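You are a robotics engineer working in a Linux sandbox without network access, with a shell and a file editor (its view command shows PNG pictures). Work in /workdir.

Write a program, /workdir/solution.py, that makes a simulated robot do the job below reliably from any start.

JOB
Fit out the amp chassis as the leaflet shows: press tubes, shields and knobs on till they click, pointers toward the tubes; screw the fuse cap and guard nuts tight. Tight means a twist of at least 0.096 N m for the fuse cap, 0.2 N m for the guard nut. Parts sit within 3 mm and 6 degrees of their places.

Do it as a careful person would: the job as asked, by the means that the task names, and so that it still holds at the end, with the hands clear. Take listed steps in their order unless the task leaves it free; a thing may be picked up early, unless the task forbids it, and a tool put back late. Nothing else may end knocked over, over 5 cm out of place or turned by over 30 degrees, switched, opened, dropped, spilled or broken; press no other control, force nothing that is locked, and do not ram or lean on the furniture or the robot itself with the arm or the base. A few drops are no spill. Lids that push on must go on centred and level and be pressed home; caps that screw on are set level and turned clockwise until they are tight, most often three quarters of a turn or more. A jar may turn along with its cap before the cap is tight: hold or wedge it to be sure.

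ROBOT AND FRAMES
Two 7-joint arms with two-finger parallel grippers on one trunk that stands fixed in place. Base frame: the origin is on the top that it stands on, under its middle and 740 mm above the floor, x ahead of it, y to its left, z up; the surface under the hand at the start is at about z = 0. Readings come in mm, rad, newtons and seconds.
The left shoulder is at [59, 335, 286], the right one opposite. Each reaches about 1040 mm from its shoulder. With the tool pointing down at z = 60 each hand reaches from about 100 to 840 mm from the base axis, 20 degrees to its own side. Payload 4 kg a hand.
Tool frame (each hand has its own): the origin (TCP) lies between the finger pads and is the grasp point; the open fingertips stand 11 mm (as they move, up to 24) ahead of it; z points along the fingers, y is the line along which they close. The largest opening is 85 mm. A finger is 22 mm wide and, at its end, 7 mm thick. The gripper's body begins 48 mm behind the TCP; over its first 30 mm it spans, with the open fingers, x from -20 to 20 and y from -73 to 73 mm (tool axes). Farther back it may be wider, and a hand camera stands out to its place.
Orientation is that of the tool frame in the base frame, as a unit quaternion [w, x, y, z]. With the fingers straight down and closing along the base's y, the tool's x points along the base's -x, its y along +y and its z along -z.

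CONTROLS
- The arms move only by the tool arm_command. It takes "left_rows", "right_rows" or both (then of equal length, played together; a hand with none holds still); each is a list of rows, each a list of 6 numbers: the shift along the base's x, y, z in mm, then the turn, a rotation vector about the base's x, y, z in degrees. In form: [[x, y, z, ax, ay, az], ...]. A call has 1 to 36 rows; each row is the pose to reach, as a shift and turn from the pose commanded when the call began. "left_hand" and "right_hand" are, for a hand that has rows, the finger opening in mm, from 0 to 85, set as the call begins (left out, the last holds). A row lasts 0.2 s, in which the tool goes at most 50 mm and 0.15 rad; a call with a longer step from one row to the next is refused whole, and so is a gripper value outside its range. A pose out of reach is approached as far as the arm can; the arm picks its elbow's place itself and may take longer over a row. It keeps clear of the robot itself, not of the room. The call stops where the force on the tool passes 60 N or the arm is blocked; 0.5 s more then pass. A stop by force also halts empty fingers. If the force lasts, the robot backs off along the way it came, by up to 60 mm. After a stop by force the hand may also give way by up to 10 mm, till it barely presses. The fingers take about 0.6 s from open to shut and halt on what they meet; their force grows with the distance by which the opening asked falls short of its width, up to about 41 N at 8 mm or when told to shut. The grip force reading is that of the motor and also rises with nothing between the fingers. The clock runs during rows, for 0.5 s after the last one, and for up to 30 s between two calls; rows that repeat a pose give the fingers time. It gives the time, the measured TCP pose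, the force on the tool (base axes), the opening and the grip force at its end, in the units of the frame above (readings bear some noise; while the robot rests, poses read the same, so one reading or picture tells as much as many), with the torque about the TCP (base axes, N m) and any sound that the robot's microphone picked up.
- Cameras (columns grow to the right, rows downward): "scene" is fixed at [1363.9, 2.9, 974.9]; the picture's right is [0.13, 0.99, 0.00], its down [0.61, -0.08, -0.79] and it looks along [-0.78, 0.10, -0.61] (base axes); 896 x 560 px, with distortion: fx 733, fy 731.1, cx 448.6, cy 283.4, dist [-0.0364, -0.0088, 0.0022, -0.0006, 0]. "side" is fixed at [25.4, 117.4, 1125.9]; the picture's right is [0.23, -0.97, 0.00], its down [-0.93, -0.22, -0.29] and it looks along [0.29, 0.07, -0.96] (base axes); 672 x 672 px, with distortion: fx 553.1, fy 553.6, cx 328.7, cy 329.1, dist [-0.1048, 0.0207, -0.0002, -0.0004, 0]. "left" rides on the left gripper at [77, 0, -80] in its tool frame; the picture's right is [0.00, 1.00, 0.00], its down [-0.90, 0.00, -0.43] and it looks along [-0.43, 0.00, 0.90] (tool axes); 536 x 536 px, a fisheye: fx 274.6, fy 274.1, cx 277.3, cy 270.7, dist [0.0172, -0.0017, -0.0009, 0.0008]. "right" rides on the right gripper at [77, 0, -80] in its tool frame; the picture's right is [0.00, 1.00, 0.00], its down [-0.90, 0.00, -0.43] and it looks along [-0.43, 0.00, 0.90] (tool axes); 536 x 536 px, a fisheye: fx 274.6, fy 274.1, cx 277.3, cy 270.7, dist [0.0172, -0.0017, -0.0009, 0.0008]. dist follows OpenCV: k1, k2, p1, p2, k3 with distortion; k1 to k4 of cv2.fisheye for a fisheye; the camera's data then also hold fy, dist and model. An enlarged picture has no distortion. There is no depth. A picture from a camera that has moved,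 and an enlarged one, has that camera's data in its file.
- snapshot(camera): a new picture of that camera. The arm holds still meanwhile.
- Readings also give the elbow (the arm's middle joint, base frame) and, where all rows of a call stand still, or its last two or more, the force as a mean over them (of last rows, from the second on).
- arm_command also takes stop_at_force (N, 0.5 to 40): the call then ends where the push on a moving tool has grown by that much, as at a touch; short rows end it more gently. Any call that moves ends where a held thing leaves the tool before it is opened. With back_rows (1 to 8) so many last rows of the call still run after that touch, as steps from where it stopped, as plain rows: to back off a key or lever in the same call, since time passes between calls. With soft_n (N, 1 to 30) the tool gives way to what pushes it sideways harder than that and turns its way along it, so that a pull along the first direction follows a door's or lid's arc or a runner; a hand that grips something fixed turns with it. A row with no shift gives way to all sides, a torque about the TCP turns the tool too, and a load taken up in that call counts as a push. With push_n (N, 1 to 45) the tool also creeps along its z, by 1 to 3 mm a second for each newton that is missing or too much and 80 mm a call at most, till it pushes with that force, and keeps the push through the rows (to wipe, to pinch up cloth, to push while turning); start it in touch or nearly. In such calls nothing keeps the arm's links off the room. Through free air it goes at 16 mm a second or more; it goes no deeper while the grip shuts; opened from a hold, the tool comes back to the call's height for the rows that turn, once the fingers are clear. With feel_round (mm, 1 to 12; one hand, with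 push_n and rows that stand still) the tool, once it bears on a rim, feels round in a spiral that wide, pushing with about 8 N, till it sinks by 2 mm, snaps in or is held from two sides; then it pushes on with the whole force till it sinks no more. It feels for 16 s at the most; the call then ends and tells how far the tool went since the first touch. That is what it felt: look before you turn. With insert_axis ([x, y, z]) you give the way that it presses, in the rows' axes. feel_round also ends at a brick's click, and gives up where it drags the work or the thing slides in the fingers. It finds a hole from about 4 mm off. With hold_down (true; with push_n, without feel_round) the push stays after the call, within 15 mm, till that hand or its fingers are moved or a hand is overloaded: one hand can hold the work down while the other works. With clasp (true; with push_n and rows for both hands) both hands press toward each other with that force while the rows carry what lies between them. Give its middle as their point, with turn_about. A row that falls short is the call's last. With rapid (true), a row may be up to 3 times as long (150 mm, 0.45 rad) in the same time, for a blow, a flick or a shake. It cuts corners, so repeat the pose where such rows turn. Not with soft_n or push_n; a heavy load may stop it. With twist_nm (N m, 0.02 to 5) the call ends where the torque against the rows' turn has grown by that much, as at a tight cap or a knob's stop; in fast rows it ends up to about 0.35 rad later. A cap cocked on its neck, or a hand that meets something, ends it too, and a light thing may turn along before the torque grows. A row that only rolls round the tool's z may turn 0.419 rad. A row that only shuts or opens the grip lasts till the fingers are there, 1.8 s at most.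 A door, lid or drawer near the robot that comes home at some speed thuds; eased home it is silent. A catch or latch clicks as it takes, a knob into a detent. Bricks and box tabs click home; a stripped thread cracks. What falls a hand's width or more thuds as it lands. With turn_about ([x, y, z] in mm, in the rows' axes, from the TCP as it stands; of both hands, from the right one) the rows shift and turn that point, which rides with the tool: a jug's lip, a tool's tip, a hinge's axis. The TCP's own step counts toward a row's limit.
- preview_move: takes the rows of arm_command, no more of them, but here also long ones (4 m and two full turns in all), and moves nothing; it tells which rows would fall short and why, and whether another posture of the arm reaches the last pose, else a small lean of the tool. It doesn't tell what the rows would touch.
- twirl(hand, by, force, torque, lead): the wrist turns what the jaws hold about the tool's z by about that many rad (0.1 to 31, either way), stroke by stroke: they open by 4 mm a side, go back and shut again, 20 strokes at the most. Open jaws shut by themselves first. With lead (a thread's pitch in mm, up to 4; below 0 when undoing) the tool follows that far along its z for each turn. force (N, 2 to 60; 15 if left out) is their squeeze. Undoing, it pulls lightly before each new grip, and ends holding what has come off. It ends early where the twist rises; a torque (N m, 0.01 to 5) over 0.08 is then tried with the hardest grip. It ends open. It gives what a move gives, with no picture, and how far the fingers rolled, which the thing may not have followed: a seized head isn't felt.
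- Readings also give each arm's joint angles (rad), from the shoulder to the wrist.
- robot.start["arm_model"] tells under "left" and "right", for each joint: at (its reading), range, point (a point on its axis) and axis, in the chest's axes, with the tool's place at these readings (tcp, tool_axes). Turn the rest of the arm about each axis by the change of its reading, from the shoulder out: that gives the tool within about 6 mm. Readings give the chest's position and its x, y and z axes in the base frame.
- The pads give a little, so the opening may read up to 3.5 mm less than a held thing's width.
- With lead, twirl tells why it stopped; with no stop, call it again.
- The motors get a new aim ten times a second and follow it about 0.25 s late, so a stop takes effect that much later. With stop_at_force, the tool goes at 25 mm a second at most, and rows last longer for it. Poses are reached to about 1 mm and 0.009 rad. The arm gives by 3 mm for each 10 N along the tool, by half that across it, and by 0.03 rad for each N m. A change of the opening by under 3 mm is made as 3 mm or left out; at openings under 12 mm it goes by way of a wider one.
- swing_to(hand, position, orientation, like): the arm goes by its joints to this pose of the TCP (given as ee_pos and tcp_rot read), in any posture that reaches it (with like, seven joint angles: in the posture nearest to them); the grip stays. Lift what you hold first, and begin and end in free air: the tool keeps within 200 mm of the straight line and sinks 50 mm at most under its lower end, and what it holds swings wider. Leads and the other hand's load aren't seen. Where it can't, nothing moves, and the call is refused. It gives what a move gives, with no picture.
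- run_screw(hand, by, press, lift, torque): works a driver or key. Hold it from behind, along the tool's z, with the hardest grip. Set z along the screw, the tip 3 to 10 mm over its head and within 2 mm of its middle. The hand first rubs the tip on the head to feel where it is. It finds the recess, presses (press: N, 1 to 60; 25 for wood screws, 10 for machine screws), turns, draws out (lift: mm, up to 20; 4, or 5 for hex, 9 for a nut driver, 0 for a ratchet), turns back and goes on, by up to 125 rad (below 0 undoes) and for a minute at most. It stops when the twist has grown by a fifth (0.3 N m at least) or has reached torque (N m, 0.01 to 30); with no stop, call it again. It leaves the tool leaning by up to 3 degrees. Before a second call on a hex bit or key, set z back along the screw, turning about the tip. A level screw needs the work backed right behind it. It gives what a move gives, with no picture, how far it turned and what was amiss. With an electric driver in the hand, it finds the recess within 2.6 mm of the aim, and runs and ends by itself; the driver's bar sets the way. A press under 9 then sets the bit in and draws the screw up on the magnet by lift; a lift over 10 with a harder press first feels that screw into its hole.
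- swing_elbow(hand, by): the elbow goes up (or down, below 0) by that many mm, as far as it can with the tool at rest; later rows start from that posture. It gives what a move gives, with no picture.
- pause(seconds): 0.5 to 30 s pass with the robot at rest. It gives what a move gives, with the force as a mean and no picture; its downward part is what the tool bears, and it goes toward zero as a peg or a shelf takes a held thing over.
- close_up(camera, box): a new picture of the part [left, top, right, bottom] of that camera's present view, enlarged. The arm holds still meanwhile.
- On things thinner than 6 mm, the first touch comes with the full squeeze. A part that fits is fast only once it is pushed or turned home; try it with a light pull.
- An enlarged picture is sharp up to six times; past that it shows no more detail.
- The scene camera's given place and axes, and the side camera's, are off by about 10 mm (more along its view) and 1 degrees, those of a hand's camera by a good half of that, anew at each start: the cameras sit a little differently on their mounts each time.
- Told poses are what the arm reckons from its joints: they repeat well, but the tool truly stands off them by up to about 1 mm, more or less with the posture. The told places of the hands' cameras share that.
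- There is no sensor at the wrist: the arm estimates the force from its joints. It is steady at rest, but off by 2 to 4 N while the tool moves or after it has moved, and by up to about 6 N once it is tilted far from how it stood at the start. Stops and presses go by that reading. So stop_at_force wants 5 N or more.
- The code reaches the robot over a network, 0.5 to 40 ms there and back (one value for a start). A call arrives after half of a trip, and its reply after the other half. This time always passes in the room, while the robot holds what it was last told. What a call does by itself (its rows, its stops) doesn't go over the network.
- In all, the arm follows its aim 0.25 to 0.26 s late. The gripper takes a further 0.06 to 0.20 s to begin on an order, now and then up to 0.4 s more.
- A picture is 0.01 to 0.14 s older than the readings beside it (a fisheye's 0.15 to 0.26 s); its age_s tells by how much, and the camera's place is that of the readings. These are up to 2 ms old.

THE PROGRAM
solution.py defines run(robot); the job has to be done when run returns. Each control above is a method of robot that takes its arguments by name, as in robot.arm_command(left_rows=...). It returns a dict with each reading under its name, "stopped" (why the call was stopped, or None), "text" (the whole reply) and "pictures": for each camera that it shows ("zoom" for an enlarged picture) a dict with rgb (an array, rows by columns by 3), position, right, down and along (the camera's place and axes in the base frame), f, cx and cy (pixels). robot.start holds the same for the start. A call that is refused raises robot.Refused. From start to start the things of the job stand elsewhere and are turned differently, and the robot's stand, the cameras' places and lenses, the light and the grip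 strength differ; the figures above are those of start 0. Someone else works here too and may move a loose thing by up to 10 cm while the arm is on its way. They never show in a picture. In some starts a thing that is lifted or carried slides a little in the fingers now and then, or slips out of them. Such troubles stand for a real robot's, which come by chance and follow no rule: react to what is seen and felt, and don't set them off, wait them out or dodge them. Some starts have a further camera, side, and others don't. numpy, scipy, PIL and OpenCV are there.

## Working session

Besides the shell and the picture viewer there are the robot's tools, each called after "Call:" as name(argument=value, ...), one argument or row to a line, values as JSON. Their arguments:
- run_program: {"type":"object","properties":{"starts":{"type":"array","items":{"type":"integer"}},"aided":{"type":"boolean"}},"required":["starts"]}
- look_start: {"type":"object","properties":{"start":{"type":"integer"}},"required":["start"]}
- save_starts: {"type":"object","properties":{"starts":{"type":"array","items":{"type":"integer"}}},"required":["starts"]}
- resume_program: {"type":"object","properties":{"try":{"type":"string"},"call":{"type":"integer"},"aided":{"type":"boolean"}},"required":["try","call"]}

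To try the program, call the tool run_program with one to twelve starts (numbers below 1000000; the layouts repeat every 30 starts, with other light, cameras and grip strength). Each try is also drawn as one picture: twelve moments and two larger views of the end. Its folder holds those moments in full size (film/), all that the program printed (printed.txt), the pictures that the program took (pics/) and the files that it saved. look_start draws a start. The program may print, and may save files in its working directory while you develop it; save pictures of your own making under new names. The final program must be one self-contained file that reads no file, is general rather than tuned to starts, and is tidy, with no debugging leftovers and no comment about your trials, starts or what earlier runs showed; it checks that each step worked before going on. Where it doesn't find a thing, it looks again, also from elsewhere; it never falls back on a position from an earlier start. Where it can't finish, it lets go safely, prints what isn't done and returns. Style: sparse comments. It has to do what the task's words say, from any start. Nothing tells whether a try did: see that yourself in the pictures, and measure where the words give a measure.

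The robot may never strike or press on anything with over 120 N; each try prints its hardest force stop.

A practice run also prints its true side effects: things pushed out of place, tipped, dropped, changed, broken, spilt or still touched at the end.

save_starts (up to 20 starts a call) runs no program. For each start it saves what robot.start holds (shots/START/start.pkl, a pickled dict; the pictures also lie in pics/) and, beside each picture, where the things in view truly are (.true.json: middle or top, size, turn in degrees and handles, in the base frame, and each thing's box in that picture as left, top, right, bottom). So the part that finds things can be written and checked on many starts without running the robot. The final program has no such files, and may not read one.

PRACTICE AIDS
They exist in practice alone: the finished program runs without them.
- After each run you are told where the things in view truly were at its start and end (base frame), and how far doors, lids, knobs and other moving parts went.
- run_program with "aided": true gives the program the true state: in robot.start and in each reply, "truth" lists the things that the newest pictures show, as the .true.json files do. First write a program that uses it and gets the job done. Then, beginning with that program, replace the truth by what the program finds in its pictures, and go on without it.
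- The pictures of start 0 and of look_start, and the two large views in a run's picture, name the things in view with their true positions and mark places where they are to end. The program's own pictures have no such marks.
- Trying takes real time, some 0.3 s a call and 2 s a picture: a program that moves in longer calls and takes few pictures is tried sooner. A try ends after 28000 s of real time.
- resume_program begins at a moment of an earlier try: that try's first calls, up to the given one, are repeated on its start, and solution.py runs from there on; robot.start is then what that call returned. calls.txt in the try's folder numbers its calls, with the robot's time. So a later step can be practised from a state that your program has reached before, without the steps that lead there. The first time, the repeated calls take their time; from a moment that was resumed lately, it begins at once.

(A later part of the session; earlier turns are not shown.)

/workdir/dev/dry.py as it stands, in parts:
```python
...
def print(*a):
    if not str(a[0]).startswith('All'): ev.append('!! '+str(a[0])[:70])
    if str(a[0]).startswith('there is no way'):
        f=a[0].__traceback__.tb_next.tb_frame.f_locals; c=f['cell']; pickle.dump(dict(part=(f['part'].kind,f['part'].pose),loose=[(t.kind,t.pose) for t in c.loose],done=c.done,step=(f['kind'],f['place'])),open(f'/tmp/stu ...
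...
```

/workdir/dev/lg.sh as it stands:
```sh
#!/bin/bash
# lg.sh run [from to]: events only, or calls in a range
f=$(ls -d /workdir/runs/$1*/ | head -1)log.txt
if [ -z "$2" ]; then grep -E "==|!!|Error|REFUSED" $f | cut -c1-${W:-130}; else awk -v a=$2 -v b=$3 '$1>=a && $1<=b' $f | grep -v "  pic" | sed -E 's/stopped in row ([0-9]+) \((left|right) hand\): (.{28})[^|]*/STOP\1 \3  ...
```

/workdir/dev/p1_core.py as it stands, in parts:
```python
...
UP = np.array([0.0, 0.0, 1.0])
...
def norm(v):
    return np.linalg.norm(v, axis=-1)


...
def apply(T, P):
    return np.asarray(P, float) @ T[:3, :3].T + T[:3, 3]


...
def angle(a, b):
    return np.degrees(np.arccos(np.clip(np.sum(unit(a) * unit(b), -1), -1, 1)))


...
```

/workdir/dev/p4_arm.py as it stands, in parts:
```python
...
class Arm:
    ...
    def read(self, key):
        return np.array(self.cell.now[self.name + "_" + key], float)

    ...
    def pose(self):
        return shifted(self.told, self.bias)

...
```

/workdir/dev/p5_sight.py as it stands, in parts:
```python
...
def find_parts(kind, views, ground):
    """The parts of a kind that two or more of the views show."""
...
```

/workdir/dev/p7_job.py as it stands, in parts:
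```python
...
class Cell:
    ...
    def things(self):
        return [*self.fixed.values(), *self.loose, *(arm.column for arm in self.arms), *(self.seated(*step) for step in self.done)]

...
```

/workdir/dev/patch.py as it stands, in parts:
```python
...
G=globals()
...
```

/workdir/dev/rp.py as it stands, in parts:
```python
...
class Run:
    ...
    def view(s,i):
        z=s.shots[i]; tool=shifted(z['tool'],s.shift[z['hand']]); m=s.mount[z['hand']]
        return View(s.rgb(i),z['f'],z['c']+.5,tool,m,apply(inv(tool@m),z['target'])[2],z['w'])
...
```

View /workdir/view/a.png

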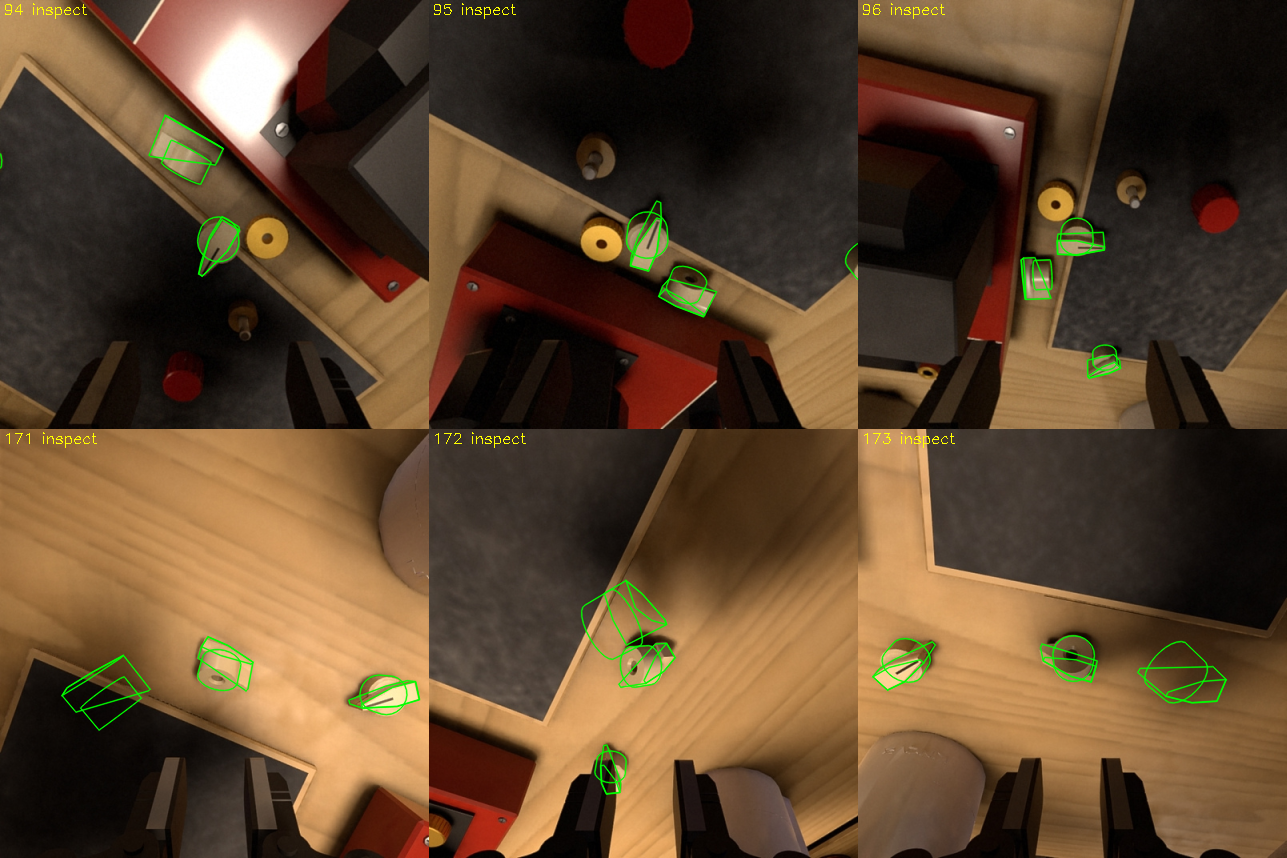

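```bash
cd /workdir; W=200 dev/lg.sh 023_start306 376 393; W=200 dev/lg.sh 023_start301 500 512 | tail -9; W=200 dev/lg.sh 023_start301 713 730 | tail -12;  grep -n "guard nut" runs/023_start306/log.txt | grep "insert sink" | cut -c1-200
```

```text
376 947 r pick grip [ 433.3 -292.5 170.9] d [ 0.1 -0.3 0.2] F [-0.9 -1.1 -0.6] Mz-0.08 w38.9 
377 950 swing r install pick [ 442.3 -278.7 203.3] d [0.2 0.3 0.4] F [ 0.4 -1.3 0.6] Mz-0.22 w38.9 
378 951 swing r install pick [ 442.3 -279.3 142.2] d [ 0.2 -0.3 -0.7] F [-0.6 -1.6 0.9] Mz-0.07 w38.9 
380 952 r install pick [ 439.1 -276.5 128.5] d [0.5 0.2 0.1] F [ 1.1 -1. 1.6] Mz-0.18 w38.9 
381 955 r install pick [ 429.3 -270.7 85.3] d [ 0.1 -0.8 0.3] F [ 1.2 -4. 2.6] Mz-0.07 w39.1 
382 956 r pick grip [ 426.4 -276.8 85.5] d [-2.8 -6.9 0.5] F [ -4.5 -15. 4.4] Mz0.11 w24.7 
383 960 r install pick [ 429.3 -270.1 155.1] d [ 0.1 -0.2 0.1] F [ 0.7 -1.4 0.3] Mz-0.12 w24.7 | [ 423.5 -265.7 130.4] t0.3 err[-6.5 5.3 0.4] dt-0.7 
384 961 swing r insert bring [ 428.8 -271. 216.7] d [0.4 0. 0.8] F [ 0.3 -0.3 -0.8] Mz-0.26 w24.7 | [ 423. -266.7 192. ] t0.2 err[-6. 5.3 -0. ] dt-0.8 
385 964 swing r insert bring [ 385.2 -147.1 181. ] d [-0.5 -0.2 -0.3] F [ 1.5 -0.2 -0.6] Mz-0.06 w24.7 | [ 383. -140.3 156.2] t0.1 err[-3. 8.7 0.2] dt-0.9 
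386 965 swing r insert bring [ 385.4 -147.2 121. ] d [-0.3 -0.3 -0.3] F [ 1. -1.4 -0.2] Mz-0.08 w24.7 | [ 383.2 -140.4 96.2] t0.1 err[-1.8 8.6 0.2] dt-0.9 
387 968 r insert sink [ 386.2 -146.9 105. ] d [ 0.5 0. 17.2] F [ 0.3 -1.8 1.3] Mz-0.04 w24.7 STOP11 the force on the tool change | [ 384. -140.1 80.2] t0.1 err[-2. 8.9 0.2] dt-0.9 
388 969 r insert sink [ 385.7 -148.2 101.2] d [-0. -1.3 13.4] F [ 0.6 -0.7 1.1] Mz-0.14 w24.7 STOP4 the force on the tool change | [ 383.5 -141.4 76.4] t0.1 err[-2.5 8.6 0.4] dt-0.9 
389 976 r insert insert [ 385.7 -153.5 89.3] d [ 0. -5.3 -11.9] F [ 0.7 -0.5 1.3] Mz0.01 w24.5 STOP3 it sank and bears again, or | [ 383.4 -146.4 64.6] t0.7 err[-1.6 6.6 -2.4] dt-42.3 
389 976 TEXT ["right joints allow a turn about the tool's z of: [5.76, -2.618]", 'the right tool went since the first touch: [-0.3, -5.5, -11.8]', 'STOP3 it sank and bears again, or 
390 977 r insert sink [ 385.9 -153.4 89.3] d [0.2 0.1 1.5] F [ 0.5 -0.4 3.8] Mz0.01 w24.5 | [ 383.7 -146.3 64.6] t0.7 err[-1.3 6.7 -2.4] dt-42.3 
391 979 r insert insert [ 386. -146.6 127.5] d [0.3 0.3 0.2] F [ 0.1 -1.9 0.1] Mz-0.18 w24.5 | [ 383.8 -139.7 106.7] t179.9 err[-2.2 7.3 1.7] dt137.9 
391 979 !! the guard nut does not go into its seat
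392 981 r carry_out recover [ 386.3 -146.5 157.8] d [0.6 0.4 0.5] F [ 1.3 -1.3 1. ] Mz-0.21 w24.5 | [ 384.1 -139.6 137. ] t179.9 err[-1.9 7.4 2. ] dt137.9 
392 981 !! there is no place to put the guard nut down
393 983 r carry_out recover [ 385.7 -146.7 187.8] d [-0. 0.2 0.5] F [ 0.5 -0.6 -0.4] Mz-0.15 w24.5 | [ 383.5 -139.8 167. ] t179.9 err[-1.5 7.2 2. ] dt137.9 
393 983 !! there is no place to put the guard nut down
505 1278 r pick grip [ 461.5 -389. 36.5] d [-0.3 -0.2 0.2] F [-1.2 -0.7 0.7] Mz-0.02 w24.8 
506 1282 r install pick [ 462.1 -389.3 106.5] d [ 0.3 -0.5 0.2] F [-0.9 -0.3 -0.3] Mz-0.06 w24.8 | [ 465.8 -387.1 81.6] t9.2 err[-0.2 0.9 -3.4] dt-169.8 
507 1285 swing r insert bring [ 462.1 -390.2 407.2] d [-0.4 -0.2 -0. ] F [-0.8 -1.6 -0.1] Mz-0.13 w24.8 | [ 465.9 -387.9 382.3] t9.4 err[-0.1 1.1 -3.7] dt-169.6 
508 1288 swing r insert bring [ 382.4 -139.2 121.5] d [-0.3 0.4 -0.3] F [-0.3 -1.1 0.6] Mz0.06 w24.5 | [ 382.4 -138.8 96.2] t0.2 err[-0.6 1.2 -1.8] dt-169.8 
509 1292 r insert sink [ 382.8 -138.8 94.7] d [0.1 0.8 6.4] F [-0.9 0. 1.5] Mz0.10 w24.5 STOP16 the force on the tool change | [ 382.8 -138.4 69.4] t0.3 err[-0.2 1.6 -1.6] dt-169.7 
510 1293 r insert sink [ 382.9 -139.4 91.3] d [0.2 0.2 3. ] F [-2. 1.5 6.1] Mz0.06 w24.5 | [ 382.9 -139.2 66. ] t0.1 err[-0.1 0.8 -2. ] dt-173.9 
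511 1295 r insert insert [ 382.3 -140.7 128. ] d [-0.4 -1.1 0.2] F [-0.8 -1. -0.4] Mz-0.21 w24.5 | [ 382.4 -140.6 106.7] t179.6 err[-0.6 0.4 1.7] dt5.6 
511 1295 !! the guard nut does not go into its seat
512 1297 r carry_out recover [ 382.1 -140.4 158.2] d [-0.6 -0.8 0.4] F [ 0. -0.8 -0.1] Mz-0.04 w24.5 | [ 382.2 -140.3 136.9] t179.6 err[0.2 0.7 2.9] dt5.6 
720 1768 swing r put_down bring [ 573.4 -421.1 59.5] d [-0. 0.1 0.1] F [-0.4 -0.9 2.5] Mz-0.08 w24.5 | [ 569.9 -419.1 37.6] t175.4 err[-0.1 -0.1 1.6] dt-0.6 
721 1772 r put_down sink [ 573.5 -421.3 30.8] d [ 0.1 -0.1 3.5] F [-1.8 -0.6 3. ] Mz-0.22 w24.5 STOP17 the force on the tool change | [ 570. -419.3 8.9] t175.4 err[0. 0.7 1.9] dt-1.6 
722 1774 r put_down sink [ 573.4 -421.1 30.8] d [-0. 0.1 3.5] F [-1.6 -0.1 2.5] Mz-0.19 w24.5 STOP2 the force on the tool change | [ 570.1 -419.2 8.9] t175.1 err[ 0.1 -0.2 1.9] dt-1.9 
723 1775 r let_go grip [ 573.5 -421.2 30.7] d [ 0.1 -0.1 -0.1] F [-1.9 -1. 2. ] Mz-0.29 w33.2 
724 1776 r let_go let_go [ 593. -439.9 84.5] d [-0.1 -0.9 -0.1] F [-1.9 -1.5 3.2] Mz-0.28 w33.2 
724 1776 == relocated True
724 1776 == install guard nut (58, -60)
724 1776 == check [324.7 -79.2]
725 1778 swing r inspect look [ 594.2 -440.5 215.6] d [-0.5 0.4 0.1] F [-1.9 -1. 2.8] Mz-0.22 w33.2 
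726 1781 swing r inspect look [ 429.2 -159.8 212.9] d [ 0.1 0.1 -0.2] F [-0.5 -1.7 2.1] Mz-0.18 w33.2 
728 1784 swing r inspect look [ 345.7 -139.4 217.2] d [-0.5 -0.2 0. ] F [-1. -0.6 0.1] Mz-0.07 w33.2 
730 1791 swing r inspect look [ 412.1 -117.7 217.1] d [-0.1 0.1 -0.1] F [-2. -0.9 1.2] Mz-0.10 w33.2 
```

```bash
cd /workdir; sed -n 60,185p dev/p1_core.py; cat dev/sub.py; cp dev/p[3-7]_*.py dev/old/ 2>/dev/null; mkdir -p dev/v12; cp dev/p[1-7]_*.py dev/v12/
```

```text
def inv(T):
    return frame(-T[:3, :3].T @ T[:3, 3], T[:3, :3].T)


def apply(T, P):
    return np.asarray(P, float) @ T[:3, :3].T + T[:3, 3]


def shifted(T, d):
    return frame(T[:3, 3] + d, T[:3, :3])


def tool_frame(p, z, y):
    z = unit(z)
    y = unit(y - z * (y @ z))
    return frame(p, np.column_stack([np.cross(y, z), y, z]))


def axis_frame(p, z):
    return tool_frame(p, z, np.cross(z, UP) if abs(z[2]) < 0.95 * norm(z) else vec(0, 1, 0))


def angle(a, b):
    return np.degrees(np.arccos(np.clip(np.sum(unit(a) * unit(b), -1), -1, 1)))


def yaw_of(T):
    return np.degrees(np.arctan2(T[1, 0], T[0, 0]))


def wrap(degrees):
    return (degrees + 180.0) % 360.0 - 180.0


def blend(A, B, s):
    return frame(A[:3, 3] + s * (B[:3, 3] - A[:3, 3]), turn(s * rotvec(B[:3, :3] @ A[:3, :3].T)) @ A[:3, :3])


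def spin(axis, a):
    """Rotation matrices about the y (1) or z (2) axis for an array of angles."""
    R = np.zeros(np.shape(a) + (3, 3))
    i, j = (0, 1) if axis == 2 else (2, 0)
    R[..., axis, axis] = 1
    R[..., i, i] = R[..., j, j] = np.cos(a)
    R[..., j, i] = np.sin(a)
    R[..., i, j] = -np.sin(a)
    return R


# ---------------------------------------------------------------- kinematics

class Kinematics:
    """A shoulder-elbow-wrist arm, from the model that the robot tells."""

    def __init__(self, model, chest):
        P = np.array(model["point"] + [model["tcp"]], float) + chest
        A = unit(np.array(model["axis"], float))
        tool = np.array(model["tool_axes"], float).T
        for i in range(7):
            R = turn(-A[i] * model["at"][i])
            P[i + 1:] = (P[i + 1:] - P[i]) @ R.T + P[i]
            A[i + 1:] = A[i + 1:] @ R.T
            tool = R @ tool
        self.kind = np.abs(A).argmax(1)
        self.sign = np.sign(A[np.arange(7), self.kind])
        self.base, self.links, self.tool = P[0], np.diff(P, axis=0), np.round(tool)
        self.shoulder = vec(P[0, 0], P[0, 1], P[1, 2])
        self.upper, self.fore, self.hand = P[3, 2] - P[1, 2], P[5, 2] - P[3, 2], P[7, 2] - P[5, 2]
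        self.low, self.high = np.array(model["range"]).T
        self.high[3] += 0.06

    def forward(self, q):
        """Points on the joints and the TCP, joint axes and the tool's axes; q may be a batch."""
        q = np.asarray(q, float)
        R = np.broadcast_to(np.eye(3), q.shape[:-1] + (3, 3))
        P, A = [np.broadcast_to(self.base, q.shape[:-1] + (3,))], []
        for i in range(7):
            A.append(R[..., self.kind[i]] * self.sign[i])
            R = R @ spin(self.kind[i], self.sign[i] * q[..., i])
            P.append(P[-1] + R @ self.links[i])
        return np.stack(P, -2), np.stack(A, -2), R @ self.tool

    def slack(self, q):
        return np.minimum(q - self.low, self.high - q).min(-1)

    def track(self, q, T, rounds=4):
        """The postures nearest to q that put the tool at T."""
        q = np.array(q, float)
        for _ in range(rounds):
            P, A, R = self.forward(q)
            J = np.concatenate([np.cross(A, P[..., 7:, :] - P[..., :7, :]) / 300, A], -1)
            e = np.concatenate([(T[:3, 3] - P[..., 7, :]) / 300,
                                np.cross(R.swapaxes(-1, -2), T[:3, :3].T).sum(-2) / 2], -1)
            q += (J @ np.linalg.solve(J.swapaxes(-1, -2) @ J + 1e-4 * np.eye(6), e[..., None]))[..., 0]
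        return q, norm(e) < 0.01

    def spans(self, T):
        """Whether the wrist of a tool pose is neither too near the shoulder nor too far from it."""
        d = norm(T[..., :3, 3] - self.hand * T[..., :3, 2] - self.shoulder)
        return (d > 255) & (d < self.upper + self.fore - 8)

    def postures(self, T, swivels=(0, -20, 20, -40, 40, -60, 60, -80, 80)):
        """Postures within the joint limits for a tool pose, and how far their elbows swing out."""
        if not self.spans(T):
            return np.zeros((0, 7)), np.zeros(0)
        reach = T[:3, 3] - self.hand * T[:3, 2] - self.shoulder
        d = norm(reach)
        along = (self.upper ** 2 - self.fore ** 2 + d * d) / (2 * d)
        n = reach / d
        a = unit(UP - n * n[2])
        s = np.radians(np.array(swivels, float))[:, None]
        elbow = along * n + np.sqrt(self.upper ** 2 - along ** 2) * (a * np.cos(s) + np.cross(n, a) * np.sin(s))
        u, f = unit(elbow), unit(reach - elbow)
        out = []
        for b1, b2 in itertools.product((1, -1), (1, -1)):
            q1, q2 = np.arctan2(b1 * u[:, 1], b1 * u[:, 0]), b1 * np.arccos(u[:, 2])
            R = spin(2, q1) @ spin(1, q2)
            g = np.einsum("nji,nj->ni", R, f)
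            q3, q4 = np.arctan2(g[:, 1], g[:, 0]), np.arccos(np.clip(g[:, 2], -1, 1))
            M = (R @ spin(2, q3) @ spin(1, q4)).swapaxes(1, 2) @ T[:3, :3] @ self.tool.T
            q5, q6 = np.arctan2(b2 * M[:, 1, 2], b2 * M[:, 0, 2]), b2 * np.arccos(np.clip(M[:, 2, 2], -1, 1))
            q7 = np.arctan2(b2 * M[:, 2, 1], -b2 * M[:, 2, 0])
            out.append(np.column_stack([q1, q2, q3, q4, q5, q6, q7]) * self.sign)
        q, swing = np.concatenate(out), np.tile(np.abs(s[:, 0]), 4)
        ok = self.slack(q) > 0.1
        return q[ok], swing[ok]
def sub(p,a,b):
    p='/workdir/dev/'+p+'.py' if '/' not in p else p
    s=open(p).read(); assert s.count(a)==1,(p,a,s.count(a)); open(p,'w').write(s.replace(a,b))
def span(p,a,b,new):
    p='/workdir/dev/'+p+'.py' if '/' not in p else p
    s=open(p).read(); assert s.count(a)==1,(p,a,s.count(a)); i=s.index(a); j=s.index(b,i+1) if b else len(s); open(p,'w').write(s[:i]+new+s[j:])
```

```bash
cd /workdir; cat > dev/tk.py <<'E'
# perception of tumbled parts on logged inspections: tk.py kind truthname
import sys,time; exec(open('/workdir/dev/rp.py').read())
kind,name=sys.argv[1:3]; out=[]; t0=time.time()
for d in sorted(glob.glob('/workdir/runs/023_*')):
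    R=Run(d.split('/')[-1]); G=[]
    for k,g in itertools.groupby(range(len(R.shots)),lambda i:(R.shots[i]['tag'],tuple(R.shots[i]['target']))):
        g=list(g); z=R.shots[g[0]]; T=[t for t in z['truth'] if t['name']==name and t['tilt']>45 and norm(np.array(t['centre'])-z['target'])<35]
        if k[0]=='inspect' and len(g)>2 and T: G.append((g,T[0]))
    for g,t in G[::max(1,len(G)//5)][:5]:
        P=[p for p in find_parts(kind,[R.view(i) for i in g],list(R.things.values())) if norm(p.middle-t['centre'])<25]
        p=P and P[0]; out.append(p and p.sureness or 0)
        print(d[-8:],g[0],t['centre'],t['tilt'],p and f"s{p.sureness:.2f} e{apply(p.pose,(3*(kind=='knob'),0,p.high[2]/2))-t['centre']} t{angle(p.axis,UP):.0f} roll{np.degrees(np.arctan2(p.pose[2,1],p.pose[2,0])):.0f}",flush=True)
print(np.mean(out),time.time()-t0)
E
python3 dev/tk.py knob "pointer knob" > /tmp/tk0.txt &
python3 dev/tk.py fuse "fuse" > /tmp/tf0.txt; wait; cat /tmp/tk0.txt /tmp/tf0.txt
```

```text
start300 316 [225.0, -34.0, 64.0] 125 s0.34 e[-0.1 -0.8  0.3] t124 roll107
start301 546 [184.0, -256.0, 10.0] 125 s0.32 e[-0.2  0.3 -0. ] t126 roll105
start301 554 [174.0, -316.0, 10.0] 125 s0.39 e[0.9 0.6 1.1] t122 roll105
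start301 564 [179.0, -318.0, 10.0] 125 s0.41 e[-0.5  0.8 -0.1] t124 roll104
start301 574 [167.0, -391.0, 10.0] 125 s0.40 e[-0.5  0.8 -0.1] t121 roll101
start301 585 [170.0, -388.0, 10.0] 125 s0.39 e[ 0.5  0.8 -0. ] t123 roll101
start305 169 [252.0, -32.0, 64.0] 125 s0.36 e[-1.8 -0.5  0.9] t122 roll103
start305 182 [252.0, -32.0, 64.0] 125 s0.36 e[-1.5 -0.5  0.3] t121 roll103
start305 221 [110.0, -197.0, 11.0] 180 s0.36 e[-2.8 -0.7 -2.4] t176 roll-6
start305 233 [126.0, 112.0, 11.0] 90 s0.39 e[-1.  -0.2  1.7] t93 roll98
start305 257 [209.0, 102.0, 10.0] 125 s0.26 e[-1.2 -0.7  0.9] t129 roll102
start307 320 [248.0, -208.0, 11.0] 117 s0.33 e[-1.  -0.3  0.9] t118 roll-106
start307 356 [183.0, -215.0, 10.0] 125 s0.32 e[-0.1 -0.9  0.4] t128 roll-101
start307 392 [123.0, -178.0, 10.0] 125 s0.41 e[-0.6 -0.9  0.1] t121 roll-101
start307 404 [105.0, 176.0, 12.0] 90 s0.35 e[-0.7 -0.3  0.1] t92 roll87
start307 416 [122.0, 185.0, 10.0] 90 s0.39 e[-1.3 -0.3 -0.5] t90 roll121
_start48 272 [250.0, -157.0, 11.0] 90 s0.36 e[-1.3 -0.4  0.6] t92 roll99
_start48 296 [152.0, -152.0, 11.0] 90 s0.35 e[-1.5  0.1  1.4] t93 roll96
_start48 305 [398.0, -279.0, 18.0] 125 s0.45 e[-1.2  0.7  0.5] t122 roll104
0.3650246486547536 11.793761014938354
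start300 102 [380.0, -184.0, 11.0] 90 s0.52 e[-1.   0.3  0.1] t90 roll144
start300 115 [380.0, -184.0, 11.0] 90 s0.51 e[-1.  -0.1  0.1] t90 roll165
start300 123 [377.0, -185.0, 11.0] 90 s0.56 e[-1.2 -0.4  0.1] t90 roll-19
start300 127 [377.0, -185.0, 11.0] 90 s0.48 e[-1.2  0.1  0.1] t90 roll50
start300 135 [374.0, -185.0, 11.0] 90 s0.56 e[-0.5 -0.8  0.1] t90 roll68
start301 216 [319.0, -286.0, 57.0] 90 s0.25 e[0.8 1.1 0.1] t90 roll64
start301 224 [319.0, -286.0, 57.0] 90 []
start301 277 [319.0, -286.0, 57.0] 90 []
start301 332 [319.0, -286.0, 57.0] 90 []
start301 387 [319.0, -286.0, 57.0] 90 []
start302 93 [298.0, -150.0, 3.0] 90 s0.34 e[-0.1  2.3  0.1] t90 roll-74
start302 105 [298.0, -150.0, 3.0] 90 s0.43 e[-0.   1.7  0.1] t90 roll26
start302 122 [298.0, -150.0, 3.0] 90 s0.44 e[ 0.3  2.9 -3.6] t80 roll144
start302 141 [302.0, -152.0, 3.0] 90 s0.49 e[-1.9  2.5 -1.8] t79 roll145
start302 166 [310.0, -152.0, 3.0] 90 s0.48 e[-1.1  1.8  0.1] t90 roll142
start305 98 [304.0, -265.0, 11.0] 90 s0.57 e[-2.  -0.5  0.1] t90 roll129
start307 107 [380.0, -193.0, 3.0] 90 s0.49 e[-0.8 -1.2  0.1] t90 roll-6
start307 145 [379.0, -193.0, 3.0] 90 s0.43 e[ 0.3 -1.2  0.1] t90 roll143
start307 161 [379.0, -193.0, 3.0] 90 s0.45 e[ 0.2 -0.9  0.1] t90 roll65
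start307 199 [376.0, -193.0, 3.0] 90 s0.44 e[-0.1 -0.7  0.1] t90 roll-165
start307 237 [366.0, -194.0, 3.0] 90 s0.46 e[ 0.5 -1.1  0.1] t90 roll82
_start48 112 [281.0, -181.0, 11.0] 90 s0.54 e[-1.6  0.2  0.1] t90 roll-18
_start48 129 [510.0, -250.0, 3.0] 90 s0.50 e[-0.8  0.2  0.1] t90 roll-45
_start48 155 [420.0, -141.0, 3.0] 90 s0.51 e[-1.2 -0.3  0.1] t90 roll148
_start48 168 [420.0, -141.0, 3.0] 90 s0.50 e[-1.2  0.5  0.1] t90 roll-140
_start48 189 [418.0, 4.0, 3.0] 90 s0.49 e[-1.6  0.8  0.1] t90 roll78
_start57 81 [425.0, -81.0, 57.0] 90 s0.17 e[ 2.6 14.3 -7.1] t33 roll4
0.39275863591257426 19.160576105117798
```

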